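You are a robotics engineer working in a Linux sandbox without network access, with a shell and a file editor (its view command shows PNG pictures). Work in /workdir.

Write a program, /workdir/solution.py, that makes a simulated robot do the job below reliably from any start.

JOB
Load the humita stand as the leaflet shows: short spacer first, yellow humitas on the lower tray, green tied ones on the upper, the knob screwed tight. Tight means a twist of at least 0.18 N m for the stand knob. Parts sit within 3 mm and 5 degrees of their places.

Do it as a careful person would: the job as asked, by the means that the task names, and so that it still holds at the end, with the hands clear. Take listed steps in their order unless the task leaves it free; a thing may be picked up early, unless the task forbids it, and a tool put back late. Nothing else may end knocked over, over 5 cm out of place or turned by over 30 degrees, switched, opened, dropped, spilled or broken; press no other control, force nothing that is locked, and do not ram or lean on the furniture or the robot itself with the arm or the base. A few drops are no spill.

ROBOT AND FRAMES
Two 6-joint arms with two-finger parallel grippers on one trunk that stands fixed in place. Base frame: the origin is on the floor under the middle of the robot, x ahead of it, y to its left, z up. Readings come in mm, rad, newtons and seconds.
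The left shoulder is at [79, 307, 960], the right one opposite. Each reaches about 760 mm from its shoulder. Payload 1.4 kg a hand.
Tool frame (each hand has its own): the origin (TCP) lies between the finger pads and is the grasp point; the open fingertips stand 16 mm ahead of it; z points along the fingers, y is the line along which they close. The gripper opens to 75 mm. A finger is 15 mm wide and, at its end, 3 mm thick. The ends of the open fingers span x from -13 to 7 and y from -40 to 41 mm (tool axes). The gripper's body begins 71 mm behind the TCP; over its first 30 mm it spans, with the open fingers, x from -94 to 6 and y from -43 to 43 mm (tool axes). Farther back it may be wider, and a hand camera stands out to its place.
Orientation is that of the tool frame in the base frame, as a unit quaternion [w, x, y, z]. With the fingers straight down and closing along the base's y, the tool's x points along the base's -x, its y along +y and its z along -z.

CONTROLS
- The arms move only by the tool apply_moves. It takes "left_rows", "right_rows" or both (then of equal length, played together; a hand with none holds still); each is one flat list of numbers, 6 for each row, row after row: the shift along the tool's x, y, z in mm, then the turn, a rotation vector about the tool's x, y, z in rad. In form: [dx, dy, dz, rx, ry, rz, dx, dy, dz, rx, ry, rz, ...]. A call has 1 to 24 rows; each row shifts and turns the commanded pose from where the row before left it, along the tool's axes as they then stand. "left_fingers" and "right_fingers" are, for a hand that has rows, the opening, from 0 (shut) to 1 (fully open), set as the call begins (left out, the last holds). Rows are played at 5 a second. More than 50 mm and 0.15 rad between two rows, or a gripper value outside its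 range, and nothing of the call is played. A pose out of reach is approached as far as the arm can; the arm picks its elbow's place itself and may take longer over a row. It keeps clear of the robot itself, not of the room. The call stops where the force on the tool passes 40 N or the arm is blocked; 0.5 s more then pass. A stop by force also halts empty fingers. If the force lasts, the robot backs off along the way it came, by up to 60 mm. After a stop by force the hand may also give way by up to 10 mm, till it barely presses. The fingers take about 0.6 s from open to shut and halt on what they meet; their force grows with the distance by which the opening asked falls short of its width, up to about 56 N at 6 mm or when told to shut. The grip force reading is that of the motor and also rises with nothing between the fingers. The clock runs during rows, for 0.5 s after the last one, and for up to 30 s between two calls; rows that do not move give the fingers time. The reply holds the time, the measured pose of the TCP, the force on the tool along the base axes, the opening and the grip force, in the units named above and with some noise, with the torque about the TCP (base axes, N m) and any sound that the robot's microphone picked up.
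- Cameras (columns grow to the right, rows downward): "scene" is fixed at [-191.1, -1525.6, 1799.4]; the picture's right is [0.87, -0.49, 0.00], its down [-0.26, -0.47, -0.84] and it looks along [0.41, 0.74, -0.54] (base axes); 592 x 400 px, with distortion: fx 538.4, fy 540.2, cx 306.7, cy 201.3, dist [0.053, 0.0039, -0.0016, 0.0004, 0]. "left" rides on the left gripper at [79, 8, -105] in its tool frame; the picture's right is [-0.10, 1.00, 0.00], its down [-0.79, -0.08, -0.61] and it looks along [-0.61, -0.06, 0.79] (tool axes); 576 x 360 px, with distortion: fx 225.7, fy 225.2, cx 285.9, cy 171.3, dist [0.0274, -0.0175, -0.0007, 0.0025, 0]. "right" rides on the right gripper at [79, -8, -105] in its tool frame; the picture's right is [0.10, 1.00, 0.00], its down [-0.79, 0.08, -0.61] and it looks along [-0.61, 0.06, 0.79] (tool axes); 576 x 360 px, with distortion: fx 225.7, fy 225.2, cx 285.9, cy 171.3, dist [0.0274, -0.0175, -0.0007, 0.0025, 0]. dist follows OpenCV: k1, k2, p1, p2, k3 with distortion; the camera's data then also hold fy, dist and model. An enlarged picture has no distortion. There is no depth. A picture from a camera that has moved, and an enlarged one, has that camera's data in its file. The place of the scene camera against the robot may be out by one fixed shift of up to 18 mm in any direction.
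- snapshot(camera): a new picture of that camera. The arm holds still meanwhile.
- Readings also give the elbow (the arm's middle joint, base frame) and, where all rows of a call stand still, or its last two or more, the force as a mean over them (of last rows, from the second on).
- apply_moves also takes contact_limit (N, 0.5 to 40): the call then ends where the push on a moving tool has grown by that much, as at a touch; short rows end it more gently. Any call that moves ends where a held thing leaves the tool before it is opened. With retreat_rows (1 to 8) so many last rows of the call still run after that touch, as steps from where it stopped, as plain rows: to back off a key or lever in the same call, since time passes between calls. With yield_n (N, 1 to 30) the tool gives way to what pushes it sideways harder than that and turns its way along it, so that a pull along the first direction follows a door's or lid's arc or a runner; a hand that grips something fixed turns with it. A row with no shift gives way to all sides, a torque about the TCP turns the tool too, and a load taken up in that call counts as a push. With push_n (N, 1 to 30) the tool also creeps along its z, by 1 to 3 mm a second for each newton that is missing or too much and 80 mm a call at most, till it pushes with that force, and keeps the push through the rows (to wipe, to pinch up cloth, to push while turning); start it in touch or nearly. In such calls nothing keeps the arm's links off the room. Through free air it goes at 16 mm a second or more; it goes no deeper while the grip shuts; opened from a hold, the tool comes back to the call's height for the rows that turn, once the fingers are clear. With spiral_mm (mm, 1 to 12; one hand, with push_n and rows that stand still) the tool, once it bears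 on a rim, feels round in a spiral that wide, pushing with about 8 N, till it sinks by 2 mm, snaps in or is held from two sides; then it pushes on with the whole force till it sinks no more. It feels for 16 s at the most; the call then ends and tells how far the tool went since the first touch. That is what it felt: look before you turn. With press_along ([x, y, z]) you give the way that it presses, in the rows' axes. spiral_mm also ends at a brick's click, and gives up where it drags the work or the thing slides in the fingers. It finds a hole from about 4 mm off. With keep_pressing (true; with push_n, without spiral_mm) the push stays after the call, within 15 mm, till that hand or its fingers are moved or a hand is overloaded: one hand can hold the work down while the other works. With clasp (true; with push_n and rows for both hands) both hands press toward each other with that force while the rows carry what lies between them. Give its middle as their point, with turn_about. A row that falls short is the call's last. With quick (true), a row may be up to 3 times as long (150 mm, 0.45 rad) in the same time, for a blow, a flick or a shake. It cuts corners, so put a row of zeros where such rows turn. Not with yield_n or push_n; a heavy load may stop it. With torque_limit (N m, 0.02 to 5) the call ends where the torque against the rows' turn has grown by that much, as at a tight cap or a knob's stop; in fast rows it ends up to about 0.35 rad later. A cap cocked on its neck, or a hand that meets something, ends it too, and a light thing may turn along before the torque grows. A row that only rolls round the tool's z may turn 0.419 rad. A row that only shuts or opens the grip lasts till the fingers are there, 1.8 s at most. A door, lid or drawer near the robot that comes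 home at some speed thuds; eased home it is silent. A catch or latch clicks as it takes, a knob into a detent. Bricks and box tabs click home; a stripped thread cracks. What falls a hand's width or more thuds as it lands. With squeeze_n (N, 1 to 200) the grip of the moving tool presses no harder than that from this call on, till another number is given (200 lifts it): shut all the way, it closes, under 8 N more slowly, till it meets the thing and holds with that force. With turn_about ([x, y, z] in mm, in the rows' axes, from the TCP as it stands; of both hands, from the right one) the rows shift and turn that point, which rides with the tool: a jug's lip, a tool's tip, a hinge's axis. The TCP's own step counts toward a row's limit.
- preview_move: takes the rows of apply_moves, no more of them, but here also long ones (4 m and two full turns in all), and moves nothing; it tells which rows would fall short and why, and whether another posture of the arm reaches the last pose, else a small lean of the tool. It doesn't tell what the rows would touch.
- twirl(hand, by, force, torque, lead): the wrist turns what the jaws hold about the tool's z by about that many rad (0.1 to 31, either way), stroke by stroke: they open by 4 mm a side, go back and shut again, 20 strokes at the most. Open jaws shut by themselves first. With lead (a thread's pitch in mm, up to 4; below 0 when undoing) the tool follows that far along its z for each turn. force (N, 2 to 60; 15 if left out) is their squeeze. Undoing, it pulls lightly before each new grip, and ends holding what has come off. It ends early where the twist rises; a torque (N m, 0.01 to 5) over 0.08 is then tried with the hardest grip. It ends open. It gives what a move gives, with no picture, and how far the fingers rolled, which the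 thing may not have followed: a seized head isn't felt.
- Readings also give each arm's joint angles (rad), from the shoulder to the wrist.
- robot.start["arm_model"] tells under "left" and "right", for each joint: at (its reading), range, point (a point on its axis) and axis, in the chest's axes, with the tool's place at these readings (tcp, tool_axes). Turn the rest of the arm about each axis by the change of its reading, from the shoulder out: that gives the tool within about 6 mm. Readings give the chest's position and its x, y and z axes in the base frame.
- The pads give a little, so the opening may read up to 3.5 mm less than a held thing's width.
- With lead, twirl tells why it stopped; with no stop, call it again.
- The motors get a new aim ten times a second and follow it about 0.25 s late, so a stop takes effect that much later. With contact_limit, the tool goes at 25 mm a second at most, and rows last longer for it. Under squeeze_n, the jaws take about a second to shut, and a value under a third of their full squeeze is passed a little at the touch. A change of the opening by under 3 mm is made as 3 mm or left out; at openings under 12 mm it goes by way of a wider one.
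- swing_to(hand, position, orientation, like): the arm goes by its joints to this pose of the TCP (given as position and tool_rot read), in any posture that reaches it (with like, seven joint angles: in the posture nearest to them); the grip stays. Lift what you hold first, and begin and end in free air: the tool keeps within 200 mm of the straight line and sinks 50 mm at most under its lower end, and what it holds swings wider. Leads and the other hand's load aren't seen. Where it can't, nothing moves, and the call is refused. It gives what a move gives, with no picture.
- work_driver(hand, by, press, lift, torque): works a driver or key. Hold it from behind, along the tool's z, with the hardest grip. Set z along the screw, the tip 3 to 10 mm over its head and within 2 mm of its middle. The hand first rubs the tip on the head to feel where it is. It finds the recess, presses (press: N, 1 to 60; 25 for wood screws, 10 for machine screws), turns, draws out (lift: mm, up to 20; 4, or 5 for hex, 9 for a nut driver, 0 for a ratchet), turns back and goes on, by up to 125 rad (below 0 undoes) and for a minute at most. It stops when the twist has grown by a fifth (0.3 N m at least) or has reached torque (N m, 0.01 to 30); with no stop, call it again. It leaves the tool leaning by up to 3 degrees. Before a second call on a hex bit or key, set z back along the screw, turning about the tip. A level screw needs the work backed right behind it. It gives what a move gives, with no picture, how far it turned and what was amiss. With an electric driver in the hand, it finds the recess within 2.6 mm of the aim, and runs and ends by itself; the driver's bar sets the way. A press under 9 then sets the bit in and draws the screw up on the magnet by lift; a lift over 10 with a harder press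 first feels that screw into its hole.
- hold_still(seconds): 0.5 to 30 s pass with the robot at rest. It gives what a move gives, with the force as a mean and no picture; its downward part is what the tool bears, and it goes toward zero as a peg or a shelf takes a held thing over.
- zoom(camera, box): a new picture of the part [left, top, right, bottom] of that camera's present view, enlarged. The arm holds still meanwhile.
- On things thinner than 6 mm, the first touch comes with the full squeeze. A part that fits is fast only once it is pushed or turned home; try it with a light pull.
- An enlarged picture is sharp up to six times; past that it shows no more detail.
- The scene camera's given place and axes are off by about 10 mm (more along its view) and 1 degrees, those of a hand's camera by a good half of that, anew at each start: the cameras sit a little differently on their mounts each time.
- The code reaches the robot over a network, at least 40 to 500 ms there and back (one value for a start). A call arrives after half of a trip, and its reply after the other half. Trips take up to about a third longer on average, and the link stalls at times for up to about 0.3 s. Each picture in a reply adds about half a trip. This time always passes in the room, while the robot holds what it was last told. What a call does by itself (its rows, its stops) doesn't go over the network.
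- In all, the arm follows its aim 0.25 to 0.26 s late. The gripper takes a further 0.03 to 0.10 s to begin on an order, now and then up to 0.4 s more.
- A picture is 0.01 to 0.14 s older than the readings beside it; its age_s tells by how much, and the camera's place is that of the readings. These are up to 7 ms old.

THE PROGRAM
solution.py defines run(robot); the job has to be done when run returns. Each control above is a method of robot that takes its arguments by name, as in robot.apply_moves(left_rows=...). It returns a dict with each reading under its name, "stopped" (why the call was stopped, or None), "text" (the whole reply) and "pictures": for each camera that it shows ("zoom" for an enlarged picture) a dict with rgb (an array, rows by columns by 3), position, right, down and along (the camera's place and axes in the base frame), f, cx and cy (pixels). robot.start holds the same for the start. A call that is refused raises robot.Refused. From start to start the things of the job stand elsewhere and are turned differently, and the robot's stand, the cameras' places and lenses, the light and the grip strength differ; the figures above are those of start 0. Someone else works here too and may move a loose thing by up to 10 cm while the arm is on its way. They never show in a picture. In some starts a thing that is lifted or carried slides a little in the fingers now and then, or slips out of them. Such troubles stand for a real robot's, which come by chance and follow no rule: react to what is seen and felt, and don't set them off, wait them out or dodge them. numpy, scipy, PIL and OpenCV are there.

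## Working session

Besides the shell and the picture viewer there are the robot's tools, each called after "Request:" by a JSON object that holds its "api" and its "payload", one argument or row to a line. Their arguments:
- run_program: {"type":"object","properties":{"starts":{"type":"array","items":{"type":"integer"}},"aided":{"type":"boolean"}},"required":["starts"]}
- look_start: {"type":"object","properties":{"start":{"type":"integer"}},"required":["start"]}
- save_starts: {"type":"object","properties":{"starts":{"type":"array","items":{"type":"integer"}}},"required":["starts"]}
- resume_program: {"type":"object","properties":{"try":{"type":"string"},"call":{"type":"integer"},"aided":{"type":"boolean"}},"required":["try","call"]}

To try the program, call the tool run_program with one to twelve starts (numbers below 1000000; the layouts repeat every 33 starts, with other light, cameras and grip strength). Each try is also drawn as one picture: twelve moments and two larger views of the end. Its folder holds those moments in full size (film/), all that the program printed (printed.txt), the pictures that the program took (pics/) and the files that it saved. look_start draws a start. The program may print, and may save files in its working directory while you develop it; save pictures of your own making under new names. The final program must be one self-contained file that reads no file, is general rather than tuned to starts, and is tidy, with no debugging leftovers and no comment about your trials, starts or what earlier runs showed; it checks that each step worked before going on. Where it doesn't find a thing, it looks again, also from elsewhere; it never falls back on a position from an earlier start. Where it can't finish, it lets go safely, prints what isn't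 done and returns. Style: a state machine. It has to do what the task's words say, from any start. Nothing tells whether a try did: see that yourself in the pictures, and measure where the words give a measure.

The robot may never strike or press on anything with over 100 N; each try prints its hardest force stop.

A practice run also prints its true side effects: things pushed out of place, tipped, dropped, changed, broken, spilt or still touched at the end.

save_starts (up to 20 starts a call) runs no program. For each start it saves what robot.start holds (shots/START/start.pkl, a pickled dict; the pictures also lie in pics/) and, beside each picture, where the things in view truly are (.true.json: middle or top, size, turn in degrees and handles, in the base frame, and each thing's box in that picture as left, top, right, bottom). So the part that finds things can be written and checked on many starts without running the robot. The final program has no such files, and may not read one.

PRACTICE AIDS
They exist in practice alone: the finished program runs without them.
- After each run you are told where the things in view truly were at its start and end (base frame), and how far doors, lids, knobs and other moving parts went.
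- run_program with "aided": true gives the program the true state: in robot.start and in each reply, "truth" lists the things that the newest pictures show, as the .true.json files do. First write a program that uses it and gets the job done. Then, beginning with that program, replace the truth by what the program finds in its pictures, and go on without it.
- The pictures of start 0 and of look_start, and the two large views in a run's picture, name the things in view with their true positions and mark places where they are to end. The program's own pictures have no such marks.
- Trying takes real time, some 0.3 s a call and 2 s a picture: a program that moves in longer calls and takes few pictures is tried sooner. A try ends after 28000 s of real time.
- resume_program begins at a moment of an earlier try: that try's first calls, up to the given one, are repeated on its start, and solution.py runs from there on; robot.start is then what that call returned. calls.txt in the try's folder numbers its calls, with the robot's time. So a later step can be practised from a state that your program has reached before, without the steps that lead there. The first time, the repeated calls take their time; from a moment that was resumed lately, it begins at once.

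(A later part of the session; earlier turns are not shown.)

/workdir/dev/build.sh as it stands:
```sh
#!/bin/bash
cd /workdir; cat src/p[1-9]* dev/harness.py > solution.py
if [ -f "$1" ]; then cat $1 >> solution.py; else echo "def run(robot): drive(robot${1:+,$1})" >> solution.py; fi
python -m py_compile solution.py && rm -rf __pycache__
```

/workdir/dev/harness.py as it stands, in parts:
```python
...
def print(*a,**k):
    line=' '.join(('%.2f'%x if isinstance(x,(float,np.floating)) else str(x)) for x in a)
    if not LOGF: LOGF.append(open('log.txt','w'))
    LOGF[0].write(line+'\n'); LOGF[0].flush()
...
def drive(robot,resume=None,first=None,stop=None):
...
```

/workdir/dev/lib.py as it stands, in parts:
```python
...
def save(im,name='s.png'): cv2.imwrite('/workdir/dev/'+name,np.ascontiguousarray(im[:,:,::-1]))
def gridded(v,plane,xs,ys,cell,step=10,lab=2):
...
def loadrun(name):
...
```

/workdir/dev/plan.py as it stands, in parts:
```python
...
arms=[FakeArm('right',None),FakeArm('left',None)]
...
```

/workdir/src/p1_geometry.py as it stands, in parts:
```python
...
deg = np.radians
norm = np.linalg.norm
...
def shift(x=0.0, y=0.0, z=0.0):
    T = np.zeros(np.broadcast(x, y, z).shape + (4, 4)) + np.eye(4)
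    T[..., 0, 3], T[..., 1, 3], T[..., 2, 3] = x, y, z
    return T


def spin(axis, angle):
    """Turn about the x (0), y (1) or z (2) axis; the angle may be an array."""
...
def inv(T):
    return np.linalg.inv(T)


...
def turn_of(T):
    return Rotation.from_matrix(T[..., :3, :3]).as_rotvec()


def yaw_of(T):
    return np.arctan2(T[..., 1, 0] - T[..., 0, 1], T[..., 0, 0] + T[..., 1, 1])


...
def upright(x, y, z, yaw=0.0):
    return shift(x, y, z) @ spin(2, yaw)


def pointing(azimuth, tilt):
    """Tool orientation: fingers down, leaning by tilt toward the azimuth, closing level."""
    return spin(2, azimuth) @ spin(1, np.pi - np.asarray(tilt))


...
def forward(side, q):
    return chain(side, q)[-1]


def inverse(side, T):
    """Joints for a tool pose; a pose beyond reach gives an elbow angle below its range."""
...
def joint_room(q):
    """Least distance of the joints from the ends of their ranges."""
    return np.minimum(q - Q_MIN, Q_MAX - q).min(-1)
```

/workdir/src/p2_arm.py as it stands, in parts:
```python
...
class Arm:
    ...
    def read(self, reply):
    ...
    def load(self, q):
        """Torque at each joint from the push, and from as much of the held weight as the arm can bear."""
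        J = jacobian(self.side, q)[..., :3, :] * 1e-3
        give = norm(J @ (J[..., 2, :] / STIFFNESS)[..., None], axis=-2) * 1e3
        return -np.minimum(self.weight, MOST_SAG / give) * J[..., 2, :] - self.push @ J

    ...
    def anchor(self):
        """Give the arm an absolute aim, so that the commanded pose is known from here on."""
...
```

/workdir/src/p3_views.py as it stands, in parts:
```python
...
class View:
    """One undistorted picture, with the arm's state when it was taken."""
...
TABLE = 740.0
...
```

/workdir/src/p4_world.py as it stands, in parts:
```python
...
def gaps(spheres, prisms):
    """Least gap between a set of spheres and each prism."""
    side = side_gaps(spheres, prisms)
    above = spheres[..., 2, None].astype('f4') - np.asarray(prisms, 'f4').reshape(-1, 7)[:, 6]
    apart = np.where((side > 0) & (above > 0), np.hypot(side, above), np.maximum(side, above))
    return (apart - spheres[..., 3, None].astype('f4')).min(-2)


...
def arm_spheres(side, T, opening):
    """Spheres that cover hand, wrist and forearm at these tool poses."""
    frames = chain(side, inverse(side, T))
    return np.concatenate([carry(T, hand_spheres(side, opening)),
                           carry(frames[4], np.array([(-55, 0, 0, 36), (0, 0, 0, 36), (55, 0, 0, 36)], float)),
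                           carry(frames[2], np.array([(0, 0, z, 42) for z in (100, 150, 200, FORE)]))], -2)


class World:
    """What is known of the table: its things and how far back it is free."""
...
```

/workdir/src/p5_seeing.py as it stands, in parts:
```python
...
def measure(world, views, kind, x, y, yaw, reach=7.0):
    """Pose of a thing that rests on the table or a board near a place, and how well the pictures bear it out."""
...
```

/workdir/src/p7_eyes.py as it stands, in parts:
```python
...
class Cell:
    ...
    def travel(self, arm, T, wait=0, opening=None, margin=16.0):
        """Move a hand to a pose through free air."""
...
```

View /workdir/dev/s.png

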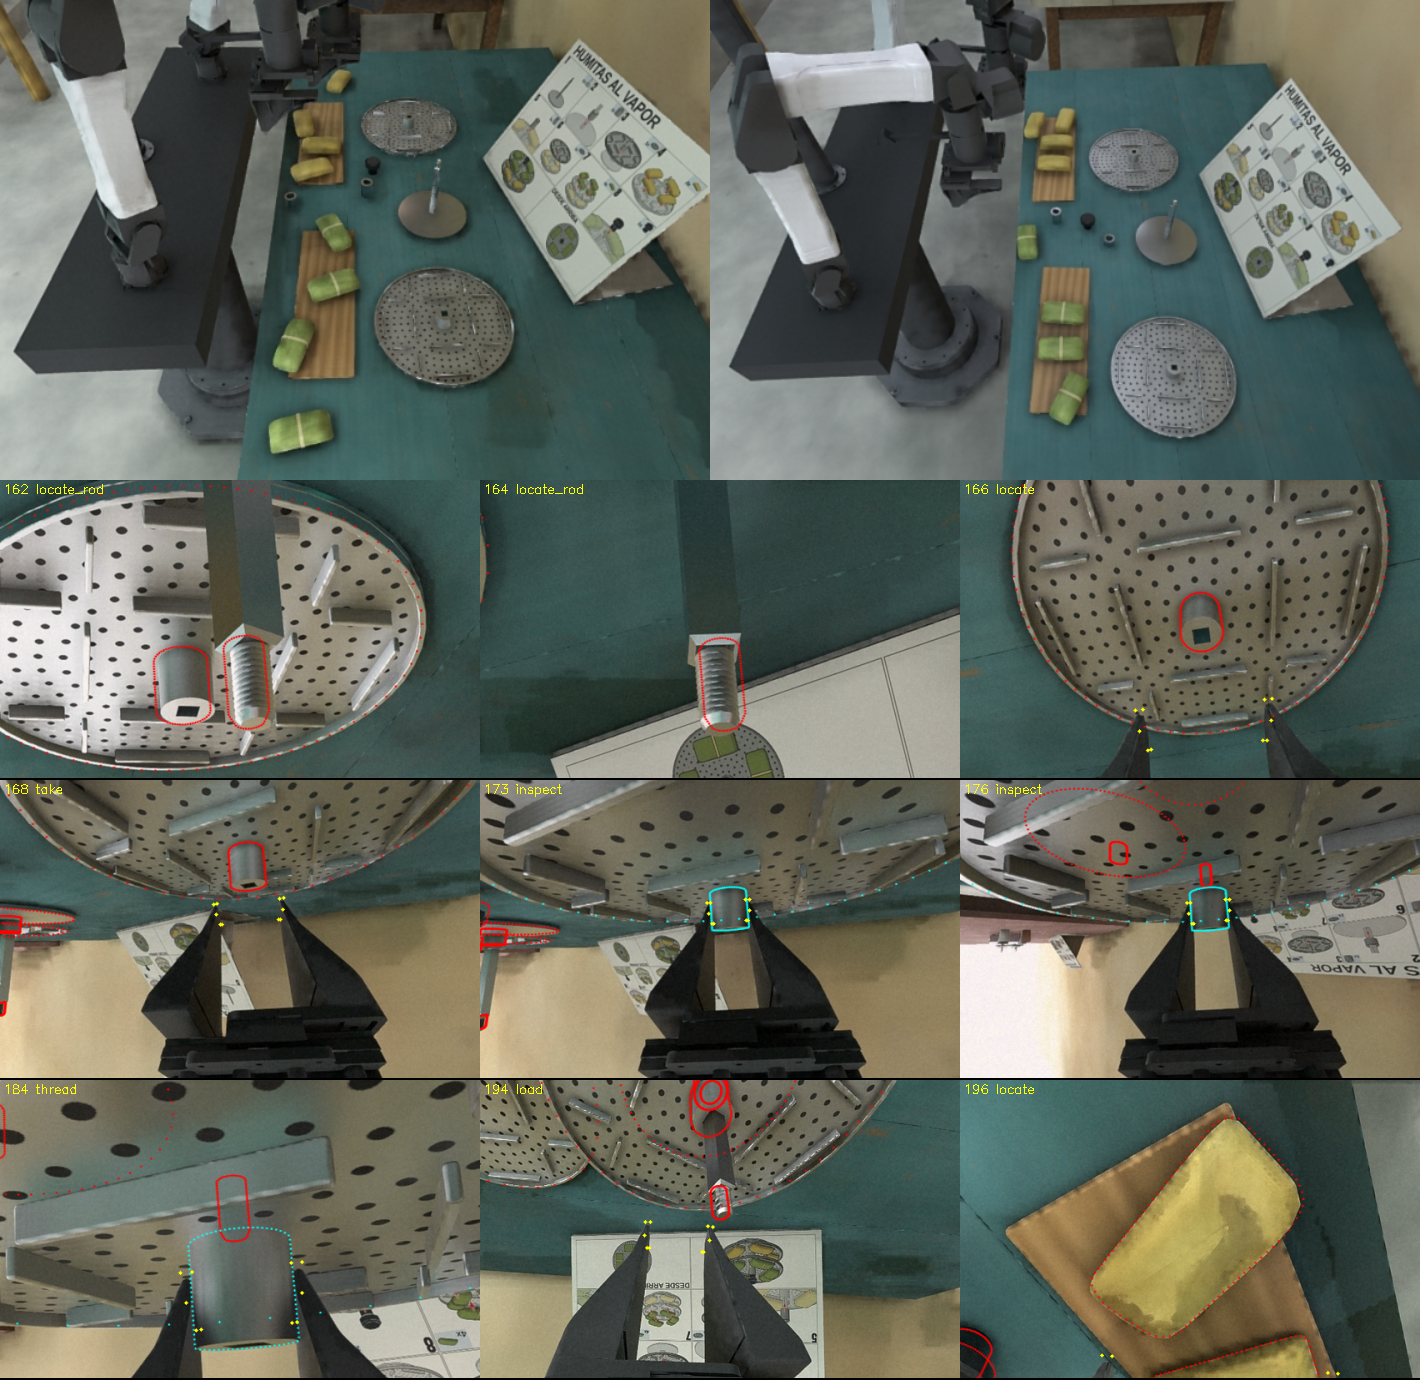

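```bash
cd /workdir; cat > dev/a20.py <<'E'
exec(open('/workdir/dev/lib.py').read())
sys.path.insert(0,'/workdir/dev'); import geo
def ray(S,u,v): return S.camera[:3,:3]@np.r_[(np.array([u,v])-S.centre)/S.f,1]
for s,pts in ((22,[(15,348),(207,347),(160,48),(33,374),(209,372)]),(5,[(730-710,365),(891-710,362),(748-710,381),(889-710,379)])):
    S=View(geo.load(s)['pictures']['scene']); print(S.eye)
    for u,v in pts:
        r=ray(S,u/1.2,v/1.2); print([ (S.eye+r*(z-S.eye[2])/r[2]).round() for z in (893,850)])
ims=[]
for n in ('015_start22','015_start45'):
    D=loadrun(n)
    F=[v for v in D['views'] if v[0]=='foot']
    T0=D['fix']@F[0][2]
    T,m=measure(World(),[F[0][1],F[2][1],F[5][1]],'foot',*T0[:2,3],yaw_of(T0))
    v=F[5][1]; d=v.eye-T[:3,3]; az=np.arctan2(d[1],d[0]); print(np.degrees(np.arctan2(d[2]-10,norm(d[:2]))))
    plane=upright(*T[:2,3],TABLE-1.3,az+np.pi/2)@spin(0,-np.pi/2)
    ims.append(gridded(v,plane,(-80,80),(-45,20),0.14,step=5,lab=2))
save(np.vstack(ims))
E
python dev/a20.py; python - <<'E'
import json
d=json.load(open('/workdir/shots/22/pics/000_scene.true.json')); print({k:v for k,v in d.items() if k!='things'}); print(d['things'][0])
E
```

```text
[ 415.8 -818.  1490. ]
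[array([ -49., -466.,  893.]), array([ -82., -440.,  850.])]
[array([ 209., -471.,  893.]), array([ 194., -446.,  850.])]
[array([-59., 355., 893.]), array([-93., 440., 850.])]
[array([  -9., -504.,  893.]), array([ -39., -482.,  850.])]
[array([ 218., -508.,  893.]), array([ 204., -485.,  850.])]
[ 502.8 -786.5 1637.5]
[array([ -59., -455.,  893.]), array([ -91., -436.,  850.])]
[array([ 204., -458.,  893.]), array([ 187., -439.,  850.])]
[array([ -19., -483.,  893.]), array([ -49., -466.,  850.])]
[array([ 207., -487.,  893.]), array([ 190., -469.,  850.])]
18.956848505611475
19.485606770777867
{'time_s': 0.0}
{'name': 'steamer stand foot', 'centre': [548.0, -72.0, 813.0], 'size': [140.0, 140.0, 146.0], 'yaw': 150.0, 'tilt': 0, 'foot_top_z': [740.0, 886.0], 'box': [332, 132, 388, 200]}
```

View /workdir/dev/s.png

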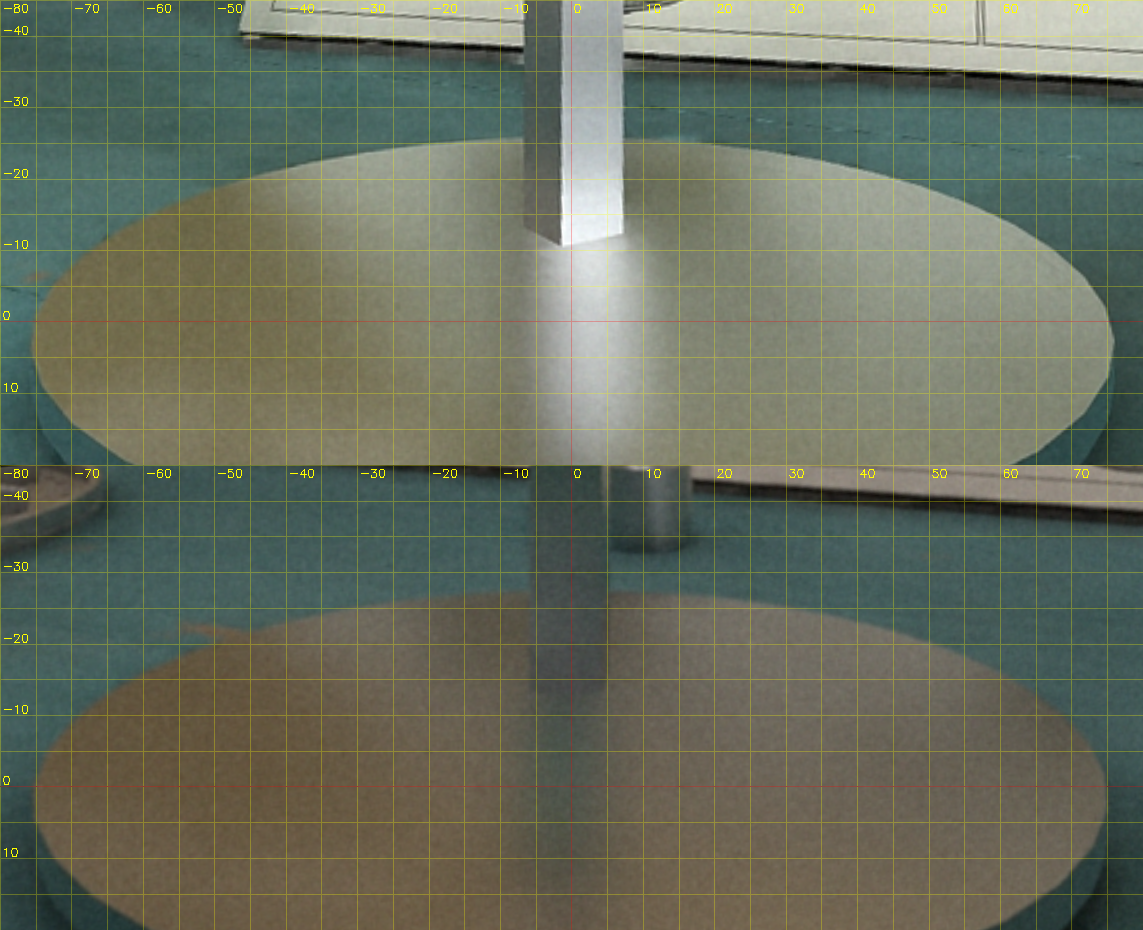

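```bash
cd /workdir; cat > dev/x.py <<'E'
def first(job):
    for a in job.arms: a.push=np.zeros(3)
    arm=job.arms[0]; job.cell.travel(arm,shift(400,-200,1000)@pointing(0,.2),wait=2); arm.anchor()
    C=forward('right',arm.command); import re
    for y in (-300,-100,60,-520):
      for z,az,t in ((765,0,0),(765,0,-15),(765,0,30),(765,0,45),(765,70,0),(765,70,30),(765,-70,10),(765,45,15),(900,0,0),(900,0,45),(940,0,60)):
        A=shift(430,y,z)@pointing(deg(az),deg(t))
        if joint_room(inverse('right',A))<-.1: continue
        P=[C,A]+[shift(-10*k)@A for k in range(1,24)]
        M=[inv(a)@b for a,b in zip(P,P[1:])]
        r=arm.robot.r.preview_move(right_rows=np.round([np.r_[m[:3,3],turn_of(m)] for m in M],6).ravel().tolist())
        m=re.search(r"row (\d+)[^;]*;[^.]*\.?\d*[^.]*",r['text'])
        if y==-300 and z==765 and t==0 and az==0: print(r['text'][:700])
        txt=r['text']; 
        rows=[int(x) for x in re.findall(r"row (\d+): the arm would meet the robot",txt)]
        if not rows: print(y,z,az,t,'--',txt[:120].replace('\n',' ')); continue
        T=P[min(rows)]; S=arm_spheres('right',T,75); g=[gaps(S[k:k+1],[(75,0,0,130,455,0,893)])[0] for k in range(len(S))]
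        print(y,z,az,t,'x',T[0,3],'gap %.0f'%min(g),'sphere',int(np.argmin(g)),'of',len(S))
def run(robot): drive(robot,'016_start22/ck_0107.pkl',first)
E
dev/build.sh dev/x.py
```

```text
(no output)
```

Request:
{"api": "resume_program", "payload": {
  "try": "016_start22",
  "call": 107
}}

```text
start 22: the program ran to its end; ended at 190 s after 43 calls; force stops 0; side effects: none; picture: runs/019_start22/film.png
truly, at the start (base frame, mm): steamer stand foot middle [548.0, -72.0, 813.0], turned 150.0 degrees; short spacer middle [254.0, -23.0, 751.0], turned 80.0 degrees; steamer tray middle [527.0, 245.0, 755.0], turned -94.0 degrees; cheese humita middle [295.0, 71.0, 758.0], turned -159.0 degrees; cheese humita middle [312.0, 156.0, 758.0], turned -4.0 degrees; cheese humita middle [266.0, 251.0, 758.0], turned -79.0 degrees; cheese humita middle [353.0, 452.0, 752.0], turned 68.0 degrees; long spacer middle [416.0, 0.0, 758.0], turned 42.0 degrees; steamer tray middle [536.0, -333.0, 755.0], turned -89.0 degrees; sweet humita middle [346.0, -123.0, 758.0], turned -64.0 degrees; sweet humita middle [349.0, -256.0, 758.0], turned -160.0 degrees; sweet humita middle [304.0, -515.0, 752.0], turned 12.0 degrees; sweet humita middle [286.0, -374.0, 758.0], turned 73.0 degrees; stand knob middle [431.0, 75.0, 756.0], turned -166.0 degrees; cheese humita board middle [312.0, 195.0, 743.0], turned -90.0 degrees; sweet humita board middle [333.0, -270.0, 743.0], turned -91.0 degrees
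truly, at the end (base frame, mm): steamer stand foot middle [548.0, -72.0, 813.0], turned 150.0 degrees; short spacer middle [254.0, -23.0, 751.0], turned 80.0 degrees; steamer tray middle [527.0, 245.0, 755.0], turned -94.0 degrees; cheese humita middle [295.0, 71.0, 758.0], turned -159.0 degrees; cheese humita middle [312.0, 156.0, 758.0], turned -4.0 degrees; cheese humita middle [266.0, 251.0, 758.0], turned -79.0 degrees; cheese humita middle [353.0, 452.0, 752.0], turned 68.0 degrees; long spacer middle [416.0, 0.0, 758.0], turned 42.0 degrees; steamer tray middle [536.0, -333.0, 755.0], turned -89.0 degrees; sweet humita middle [346.0, -123.0, 758.0], turned -64.0 degrees; sweet humita middle [349.0, -256.0, 758.0], turned -160.0 degrees; sweet humita middle [304.0, -515.0, 752.0], turned 12.0 degrees; sweet humita middle [286.0, -374.0, 758.0], turned 73.0 degrees; stand knob middle [431.0, 75.0, 756.0], turned -166.0 degrees; sweet humita board middle [333.0, -270.0, 743.0], turned -91.0 degrees; cheese humita board middle [312.0, 195.0, 743.0], turned -90.0 degrees
```

```bash
cd /workdir; cat $(ls -d runs/* | tail -1)/log.txt
```

```text
right hand would fall short: row 24 (row 24: the arm would meet the robot's body; short by 6.0 mm and 0.0 rad; no clear posture reaches the last pose from here; it does with the tool turned by [-0.192, 0.192, 0.0] rad about the base axes)
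-300 765 0 0 x 200.00 gap -26 sphere 102 of 110
-300 765 0 -15 -- every row is in reach
-300 765 0 30 x 310.00 gap -52 sphere 102 of 110
-300 765 0 45 x 320.00 gap -53 sphere 102 of 110
-300 765 70 0 -- every row is in reach
-300 765 70 30 x 210.00 gap -65 sphere 36 of 110
-300 765 -70 10 x 210.00 gap -58 sphere 76 of 110
-300 765 45 15 x 250.00 gap -52 sphere 102 of 110
-300 900 0 0 x 200.00 gap -9 sphere 0 of 110
-300 900 0 45 x 280.00 gap 10 sphere 102 of 110
-300 940 0 60 x 280.00 gap 11 sphere 102 of 110
-100 765 0 0 -- every row is in reach
-100 765 0 -15 -- every row is in reach
-100 765 0 30 x 310.00 gap -52 sphere 102 of 110
-100 765 0 45 x 320.00 gap -53 sphere 102 of 110
-100 765 70 0 -- every row is in reach
-100 765 70 30 x 210.00 gap -65 sphere 36 of 110
-100 765 -70 10 -- right hand would fall short: row 22, 23, 24 (row 22: joint 6 at its end (1 is at the shoulder); short by 5.0 mm and 0.0 
-100 765 45 15 x 250.00 gap -52 sphere 102 of 110
-100 900 0 0 -- every row is in reach
-100 900 0 45 -- every row is in reach
-100 940 0 60 -- every row is in reach
60 765 0 30 x 310.00 gap -52 sphere 102 of 110
60 765 0 45 x 310.00 gap -63 sphere 102 of 110
60 765 70 30 x 210.00 gap -65 sphere 36 of 110
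60 765 -70 10 -- right hand would fall short: row 8, 9, 10, 11, 12, 13, 14, 15, 16, 17, 18, 19, 20, 21, 22, 23, 24 (row 8: joint 6 at its
60 765 45 15 x 250.00 gap -52 sphere 102 of 110
60 900 0 45 -- every row is in reach
60 940 0 60 -- every row is in reach
-520 765 0 0 -- every row is in reach
-520 765 0 -15 -- every row is in reach
-520 765 0 30 -- every row is in reach
-520 765 0 45 -- every row is in reach
-520 765 70 0 -- right hand would fall short: row 24 (row 24: joint 6 at its end (1 is at the shoulder); short by 5.0 mm and 0.0 rad; no 
-520 765 70 30 -- right hand would fall short: row 11, 12, 13, 14, 15, 16, 17, 18, 19, 20, 21, 22, 23, 24 (row 11: joint 6 at its end (1 i
-520 765 -70 10 x 210.00 gap -43 sphere 102 of 110
-520 765 45 15 -- every row is in reach
-520 900 0 0 -- every row is in reach
-520 900 0 45 -- every row is in reach
-520 940 0 60 -- every row is in reach
#### end call 110 t=181
```

```bash
cd /workdir; ls; wc -l src/* dev/*; cat src/p1*
```

```text
dev
pics
runs
shots
solution.py
src
start0
    149 src/p1_geometry.py
    236 src/p2_arm.py
    201 src/p3_views.py
    194 src/p4_world.py
    293 src/p5_seeing.py
    348 src/p6_planning.py
    186 src/p7_eyes.py
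    144 src/p8_hands.py
     76 src/p9_job.py
     13 dev/a10.py
      5 dev/a11.py
     20 dev/a12.py
     25 dev/a13.py
     19 dev/a14.py
     25 dev/a15.py
     27 dev/a16.py
     13 dev/a17.py
     11 dev/a18.py
     20 dev/a19.py
      6 dev/a2.py
     17 dev/a20.py
     12 dev/a3.py
     34 dev/a4.py
     17 dev/a5.py
     39 dev/a6.py
     14 dev/a7.py
     15 dev/a8.py
      9 dev/a9.py
     60 dev/base.py
      4 dev/build.sh
    122 dev/cal.pkl
     18 dev/e1.py
     22 dev/e2.py
     24 dev/e3.py
     36 dev/e4.py
     32 dev/e5.py
     89 dev/e6.py
     61 dev/e6base.py
     33 dev/e7.py
     22 dev/e8.py
     32 dev/e9.py
     24 dev/geo.py
     82 dev/harness.py
     65 dev/lib.py
    340 dev/m0.png
    421 dev/m1.png
      8 dev/mont.py
     11 dev/pl.sh
     51 dev/pl1.txt
     48 dev/pl2.txt
     25 dev/plan.py
   6752 dev/s.png
     11 dev/sheet.py
     21 dev/top.py
     47 dev/tp.py
     14 dev/tr.py
      4 dev/v.py
     19 dev/x.py
  10666 total
"""Load the humita stand: short spacer, tray, yellow humitas, long spacer, tray, green humitas, knob.

Lengths are in mm, angles in rad, forces in N. Poses are 4 x 4 matrices in the base frame.
"""
import collections
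import copy
import itertools

import cv2
import numpy as np
from scipy.optimize import least_squares
from scipy.spatial import cKDTree
from scipy.spatial.transform import Rotation

# ---------------------------------------------------------------- poses

deg = np.radians
norm = np.linalg.norm
UP = np.array([0.0, 0.0, 1.0])


def pose(position=(0, 0, 0), turn=(0, 0, 0)):
    """Pose from a position and a rotation vector."""
    T = np.eye(4)
    T[:3, :3] = cv2.Rodrigues(np.array(turn, float))[0]
    T[:3, 3] = position
    return T


def shift(x=0.0, y=0.0, z=0.0):
    T = np.zeros(np.broadcast(x, y, z).shape + (4, 4)) + np.eye(4)
    T[..., 0, 3], T[..., 1, 3], T[..., 2, 3] = x, y, z
    return T


def spin(axis, angle):
    """Turn about the x (0), y (1) or z (2) axis; the angle may be an array."""
    T = np.zeros(np.shape(angle) + (4, 4)) + np.eye(4)
    i, j = (axis + 1) % 3, (axis + 2) % 3
    T[..., i, i] = T[..., j, j] = np.cos(angle)
    T[..., j, i] = np.sin(angle)
    T[..., i, j] = -np.sin(angle)
    return T


def inv(T):
    return np.linalg.inv(T)


def apply(T, points):
    return np.asarray(points, float) @ np.swapaxes(T[..., :3, :3], -1, -2) + (
        T[..., None, :3, 3] if T.ndim > 2 else T[:3, 3])


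def turn_of(T):
    return Rotation.from_matrix(T[..., :3, :3]).as_rotvec()


def yaw_of(T):
    return np.arctan2(T[..., 1, 0] - T[..., 0, 1], T[..., 0, 0] + T[..., 1, 1])


def tilt_of(T):
    return np.arccos(np.clip(T[..., 2, 2], -1, 1))


def upright(x, y, z, yaw=0.0):
    return shift(x, y, z) @ spin(2, yaw)


def pointing(azimuth, tilt):
    """Tool orientation: fingers down, leaning by tilt toward the azimuth, closing level."""
    return spin(2, azimuth) @ spin(1, np.pi - np.asarray(tilt))


def wrap(angle, period=2 * np.pi):
    return (angle + period / 2) % period - period / 2


def ring(radius, z=0.0, count=48):
    a = np.arange(count) * 2 * np.pi / count
    return np.c_[radius * np.cos(a), radius * np.sin(a), np.full(count, z)]


def grid(*axes):
    """All combinations of the axes' values, as one flat array for each axis."""
    return [g.ravel() for g in np.meshgrid(*axes, indexing='ij')]


# ---------------------------------------------------------------- kinematics
# Joints: azimuth, shoulder, elbow, wrist pitch, wrist yaw, roll; the same signs on both arms.

SIGN = {'left': 1, 'right': -1}
UPPER, FORE, WRIST, ELBOW_BEND = 264.0, 252.25, 74.0, 0.24
WRIST_IN_TOOL = np.array([-44.04, 0.0, -166.3])
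Q_MIN = np.array([-2.0, -1.2, 0.55, -1.5, -1.45, -2.02])
Q_MAX = np.array([2.0, 1.95, 2.8, 1.49, 1.45, 2.0])
COMMAND_MIN, COMMAND_MAX = Q_MIN - (0, 0, 0.22, 0.03, 0.05, 0.03), Q_MAX + (0, 0.05, 0.1, 0.03, 0.05, 0.04)


def shoulder(side):
    return np.array([60.0, 300.0 * SIGN[side], 960.0])


def chain(side, q):
    """Frames of the six joints and of the tool."""
    q = np.moveaxis(np.asarray(q, float), -1, 0)
    frames = [shift(*shoulder(side)) @ spin(2, q[0])]
    frames.append(frames[-1] @ shift(x=20) @ spin(1, q[1]))
    frames.append(frames[-1] @ shift(z=UPPER) @ spin(1, q[2] - ELBOW_BEND))
    frames.append(frames[-1] @ shift(z=FORE) @ spin(1, q[3] + ELBOW_BEND))
    frames.append(frames[-1] @ shift(z=WRIST) @ spin(0, q[4]))
    frames.append(frames[-1] @ spin(2, q[5]))
    return frames + [frames[-1] @ shift(*-WRIST_IN_TOOL)]


def forward(side, q):
    return chain(side, q)[-1]


def inverse(side, T):
    """Joints for a tool pose; a pose beyond reach gives an elbow angle below its range."""
    w = T[..., :3, 3] + T[..., :3, :3] @ WRIST_IN_TOOL - shoulder(side)
    azimuth = np.arctan2(w[..., 1], w[..., 0])
    M = spin(2, -azimuth) @ T
    pitch = np.arctan2(M[..., 0, 2], M[..., 2, 2]) % (2 * np.pi)
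    r = np.hypot(w[..., 0], w[..., 1]) - 20 - WRIST * np.sin(pitch)
    z = w[..., 2] - WRIST * np.cos(pitch)
    c = (r * r + z * z - UPPER ** 2 - FORE ** 2) / (2 * UPPER * FORE)
    bend = np.where(c > 1, 1 - c - 1.0, np.arccos(np.clip(c, -1, 1)))
    lift = np.arctan2(r, z) - np.arctan2(FORE * np.sin(bend), UPPER + FORE * np.cos(bend))
    return np.stack([azimuth, lift, bend + ELBOW_BEND, pitch - lift - bend - ELBOW_BEND,
                     -np.arcsin(np.clip(M[..., 1, 2], -1, 1)), np.arctan2(M[..., 1, 0], M[..., 1, 1])], -1)


def jacobian(side, q, point=(0, 0, 0)):
    """Shift (rows 0-2) of a point of the tool, and turn (rows 3-5), for each joint's motion."""
    frames = chain(side, q)
    tip = frames[-1][..., :3, :3] @ np.array(point, float) + frames[-1][..., :3, 3]
    axes = [F[..., :3, k] for F, k in zip(frames, (2, 1, 1, 1, 0, 2))]
    return np.stack([np.concatenate([np.cross(a, tip - F[..., :3, 3]), a], -1)
                     for F, a in zip(frames, axes)], -1)


def joint_room(q):
    """Least distance of the joints from the ends of their ranges."""
    return np.minimum(q - Q_MIN, Q_MAX - q).min(-1)
```

```bash
cd /workdir; cat src/p2*
```

```text
# ---------------------------------------------------------------- the arm's true pose

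CAMERA_MOUNT = {'left': pose((79.3, 7.7, -104.2), (-0.496, -0.548, 1.602)),
                'right': pose((79.1, -7.7, -104.0), (-0.533, -0.484, 1.4155))}
STIFFNESS = np.array([80, 80, 80, 10, 10, 10.0])                 # N m / rad
FRICTION = np.array([5.5, 7, 7.5, 10.8, 11, 10.5]) * 1e-3        # lag of a moving joint without load
FRICTION_GROWTH = np.array([0, 1.7, 1.7, 8, 8, 0]) * 1e-3        # and for each N m that it bears
DROOP = np.array([0, 3.4, 3.3, -1, 0, 0]) * 1e-3
BACKLASH = np.array([2.7, 1.5, 0.8, 1.4, 1.8, 0.9]) * 1e-3
MOST_SAG = 62.0                                                  # a greater lead of the command counts as a blocked arm
MID_POSTURE = np.array([0, 0.7, 1.3, 0.9, 0, 0])


class Calibration:
    """How the true tool and camera poses follow from an arm's joint readings."""

    PARTS = dict(base_turn=[0.015] * 3, base_shift=[15.0] * 3, mount_turn=[0.012] * 3,
                 mount_shift=[4.0] * 3, offset=[1e-4] + [0.045] * 5, gain=[0.005] * 5 + [0.001],
                 sag=[1e-6, 0.001, 0.001, 0.01, 0.01, 0.003], backlash=[0.0005] * 6)
    SPREAD = np.concatenate(list(PARTS.values()))

    def __init__(self, side, x=None):
        self.side = side
        self.x = np.zeros(len(self.SPREAD)) if x is None else x
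        ends = np.cumsum([len(v) for v in self.PARTS.values()])
        self.part = dict(zip(self.PARTS, np.split(self.x * self.SPREAD, ends[:-1])))
        centre = shoulder(side) + (400, 0, -150)
        self.base = pose(centre + self.part['base_shift'], self.part['base_turn']) @ shift(*-centre)
        self.mount = pose(self.part['mount_shift'], self.part['mount_turn']) @ CAMERA_MOUNT[side]

    def torque(self, q):
        """Rough torque of the arm's own weight at each joint."""
        hand = -0.009 * jacobian(self.side, q, (-34, 0, -96))[..., 2, :]
        fore = 2.5 * np.sin(q[..., 1] + q[..., 2] - ELBOW_BEND)
        hand[..., 1] += fore + 6.2 * np.sin(q[..., 1])
        hand[..., 2] += fore
        return hand

    def error(self, q, torque, play):
        p = self.part
        return (p['offset'] + p['gain'] * (q - MID_POSTURE) + p['sag'] * torque
                - (BACKLASH + p['backlash']) * play)

    def tool(self, q, play=0.0, torque=None):
        torque = self.torque(q) if torque is None else torque
        return self.base @ forward(self.side, q + self.error(q, torque, play))

    def joints(self, T, play=0.0):
        """Joint readings at which the tool truly has pose T."""
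        true = inverse(self.side, inv(self.base) @ T)
        q = true - self.part['offset']
        return true - self.error(q, self.torque(q), play)


# ---------------------------------------------------------------- moving an arm

class Trouble(Exception):
    """A step did not work out as it should."""


class Arm:
    """Joint-space control of one soft arm, with its friction and the sag under a load made good."""

    def __init__(self, robot, side):
        self.robot, self.side = robot, side
        self.cal = Calibration(side)
        self.q = None
        self.play = np.zeros(6)             # where each joint sits in its backlash, -1 to 1
        self.weight = 0.0                   # of what the hand holds
        self.push = np.zeros(3)             # the force that the hand is to exert besides
        self.held = None
        self.opening = 75.0
        self.samples, self.table_colour = [], None      # pictures of the table, and its colour in them
        self.read(robot.start)
        self.command = self.q.copy()
        self.anchored = False               # whether the robot's own aim is known to equal the command

    def read(self, reply):
        side, s = self.side, SIGN[self.side]
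        j = reply[side + '_joint angles']
        q = np.array([-s * j[0], j[1], j[3], j[4], -s * (j[5] - np.pi / 2), -s * j[6]])
        J = jacobian(side, q)[:3]
        miss = reply[side + '_position'] - forward(side, q)[:3, 3]
        q += J.T @ np.linalg.solve(J @ J.T + 200.0 ** 2 * np.eye(3), miss)
        if self.q is not None:
            self.play = np.clip(self.play + (q - self.q) / np.maximum(BACKLASH, 0.002), -1, 1)
        self.q = q
        self.force = np.array(reply[side + '_contact_force'])
        self.moment = np.array(reply[side + '_moment'])
        self.width = reply[side + '_gripper_width']
        self.clock = reply['clock']
        self.reply = reply

    @property
    def tool(self):
        return self.cal.tool(self.q, self.play)

    def load(self, q):
        """Torque at each joint from the push, and from as much of the held weight as the arm can bear."""
        J = jacobian(self.side, q)[..., :3, :] * 1e-3
        give = norm(J @ (J[..., 2, :] / STIFFNESS)[..., None], axis=-2) * 1e3
        return -np.minimum(self.weight, MOST_SAG / give) * J[..., 2, :] - self.push @ J

    def sag(self, q):
        """What the command needs beyond the joints' angles to hold them there, friction apart."""
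        return -self.load(q) / STIFFNESS - DROOP

    def friction(self, q):
        return FRICTION + FRICTION_GROWTH * np.abs(self.cal.torque(q) + self.load(q))

    @property
    def lag(self):
        """How far the command is ahead of the joints, beyond what the load explains."""
        return self.command - self.q - self.sag(self.q)

    def anchor(self):
        """Give the arm an absolute aim, so that the commanded pose is known from here on."""
        aim, s = np.clip(self.q + self.sag(self.q), COMMAND_MIN, COMMAND_MAX), SIGN[self.side]
        T = forward(self.side, aim)
        x, y, z, w = Rotation.from_matrix(T[:3, :3]).as_quat().tolist()
        like = np.array([-s * aim[0], aim[1], 0, aim[2], aim[3], np.pi / 2 - s * aim[4], -s * aim[5]])
        try:
            self.read(self.robot.swing_to(hand=self.side, position=T[:3, 3].tolist(),
                                          orientation=[w, x, y, z], like=like.tolist()))
        except self.robot.Refused:
            return
        self.command, self.anchored = aim, not self.reply['stopped']

    def send(self, commands, wait=0, opening=None, **options):
        """Play joint commands as rows. Returns why the arm did not get through them, or None."""
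        steps = []
        for q in np.clip(np.reshape(commands, (-1, 6)), COMMAND_MIN, COMMAND_MAX):
            before = steps[-1] if steps else self.command
            move = inv(forward(self.side, before)) @ forward(self.side, q)
            count = int(max(norm(move[:3, 3]) / 44, norm(turn_of(move)) / 0.135)) + 1
            steps += [before + (q - before) * k / count for k in range(1, count + 1)]
        steps += [steps[-1] if steps else self.command] * wait
        if opening is not None:
            self.opening = opening
            options[self.side + '_fingers'] = float(np.clip(opening / 75, 0, 1))
        for part in np.array_split(steps, (len(steps) + 23) // 24):
            poses = forward(self.side, np.vstack([self.command, part]))
            moves = inv(poses[:-1]) @ poses[1:]
            rows = np.round(np.c_[moves[:, :3, 3], turn_of(moves)], 7)
            self.read(self.robot.apply_moves(**{self.side + '_rows': rows.ravel().tolist()}, **options))
            self.command = part[-1]
            why = self.reply['stopped'] or next((key for key in self.reply if 'out of reach' in key), None)
            if why:
                self.command, self.anchored = self.q.copy(), False
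                return why
        return None

    def commands(self, rows):
        """Commands that draw the joints, against their friction, through these angles."""
        lead, last, commands = self.lag, self.q.copy(), []
        for q, sag, friction in zip(rows, self.sag(rows), self.friction(rows)):
            moved = np.abs(q - last) > 0.0015
            lead = np.where(moved, 0.95 * friction * np.sign(q - last), lead)
            last = np.where(moved, q, last)
            commands.append(last + lead + sag)
        return commands

    def follow(self, waypoints, speed=200.0, wait=0, **options):
        """Move through joint waypoints, starting and ending gently."""
        if not self.anchored:
            self.anchor()
        path = np.vstack([self.q, waypoints])
        fine = np.vstack([np.linspace(a, b, 6, endpoint=False) for a, b in zip(path, path[1:])] + [path[-1]])
        length = np.r_[0, np.cumsum(np.maximum(norm(np.diff(forward(self.side, fine)[:, :3, 3], axis=0), axis=1),
                                               norm(np.diff(fine, axis=0), axis=1) * 200) + 1e-6)]
        count = int(length[-1] / (speed / 5)) + 1
        weights = np.ones(count + 2 * (count > 1))
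        weights[0], weights[-1] = 0.6, 0.25
        weights[-2:-1] = 0.6
        marks = np.cumsum(weights) / weights.sum() * length[-1]
        rows = np.stack([np.interp(marks, length, fine[:, j]) for j in range(6)], -1)
        return self.send(self.commands(rows), wait, **options)

    def through(self, poses):
        """Joint waypoints for a series of tool poses that begins near the present one."""
        q = self.cal.joints(poses, self.play)
        return self.cal.joints(poses, np.clip(self.play + (q - self.q) / np.maximum(2 * BACKLASH, 0.004), -1, 1))

    def glide(self, T, speed=60.0, wait=0, **options):
        """Move the tool in a straight line."""
        start = self.tool
        turn, way = turn_of(inv(start) @ T), T[:3, 3] - start[:3, 3]
        count = int(max(norm(way) / 12, norm(turn) / 0.1)) + 1
        path = self.through(np.array([shift(*way * k / count) @ start @ pose(turn=turn * k / count)
                                      for k in range(1, count + 1)]))
        if joint_room(path).min() < -0.17:
            raise Trouble('a pose is out of reach')
        return self.follow(path, speed, wait, **options)

    def settle(self, T, level=0.8, height=1.5, turn=deg(1.0), point=(0, 0, 0), tries=6):
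        """Correct the tool's pose till a point of it is within the tolerances. True on success."""
        scale = 1 / np.array([level, level, height, turn, turn, turn])
        boost = np.zeros(6)
        for attempt in range(tries + 1):
            now = self.tool
            miss = np.r_[apply(T, point) - apply(now, point), turn_of(T @ inv(now))] * scale
            if max(norm(miss[:2]), abs(miss[2]), norm(miss[3:])) < 1:
                return True
            if attempt < tries:
                lag, friction, before = self.lag, self.friction(self.q), self.q.copy()
                step = self.best_step(jacobian(self.side, self.q, point) * scale[:, None], miss, lag)
                way = np.sign(step)
                slack = np.where(way * lag > 0.5 * friction, 0.5, 1) * np.maximum(0, 0.85 * friction - way * lag)
                step += way * BACKLASH * (1 - way * self.play)
                self.send([self.command + step + way * (slack + boost)], wait=1)
                stuck = (way != 0) & (way * (self.q - before) < 0.3 * np.abs(step))
                boost = np.where(stuck, boost + 0.08 * friction, 0)
        return False

    @staticmethod
    def best_step(J, miss, lag):
        """Joint step that promises the least miss, given that each joint that moves is a little off."""
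        best, best_cost = np.zeros(6), np.inf
        for use in np.array(list(itertools.product((False, True), repeat=6))[1:]):
            step = np.zeros(6)
            step[use] = np.linalg.lstsq(J[:, use], miss, rcond=None)[0]
            doubt = np.where(step * lag > 0, 0.0014, 0.0024) * use
            cost = norm(J @ step - miss) ** 2 + norm(J * doubt) ** 2
            if cost < best_cost:
                best, best_cost = step, cost
        return best

    def rest(self, rows=2, **options):
        return self.send([], rows, **options)

    def check_hold(self):
        """Raise Trouble if the fingers are no longer as far apart as the held thing is wide."""
        if self.held and self.width < 0.6 * GRIPS[self.held.kind].width:
            raise Trouble('the %s is not in the hand' % self.held.kind)
```

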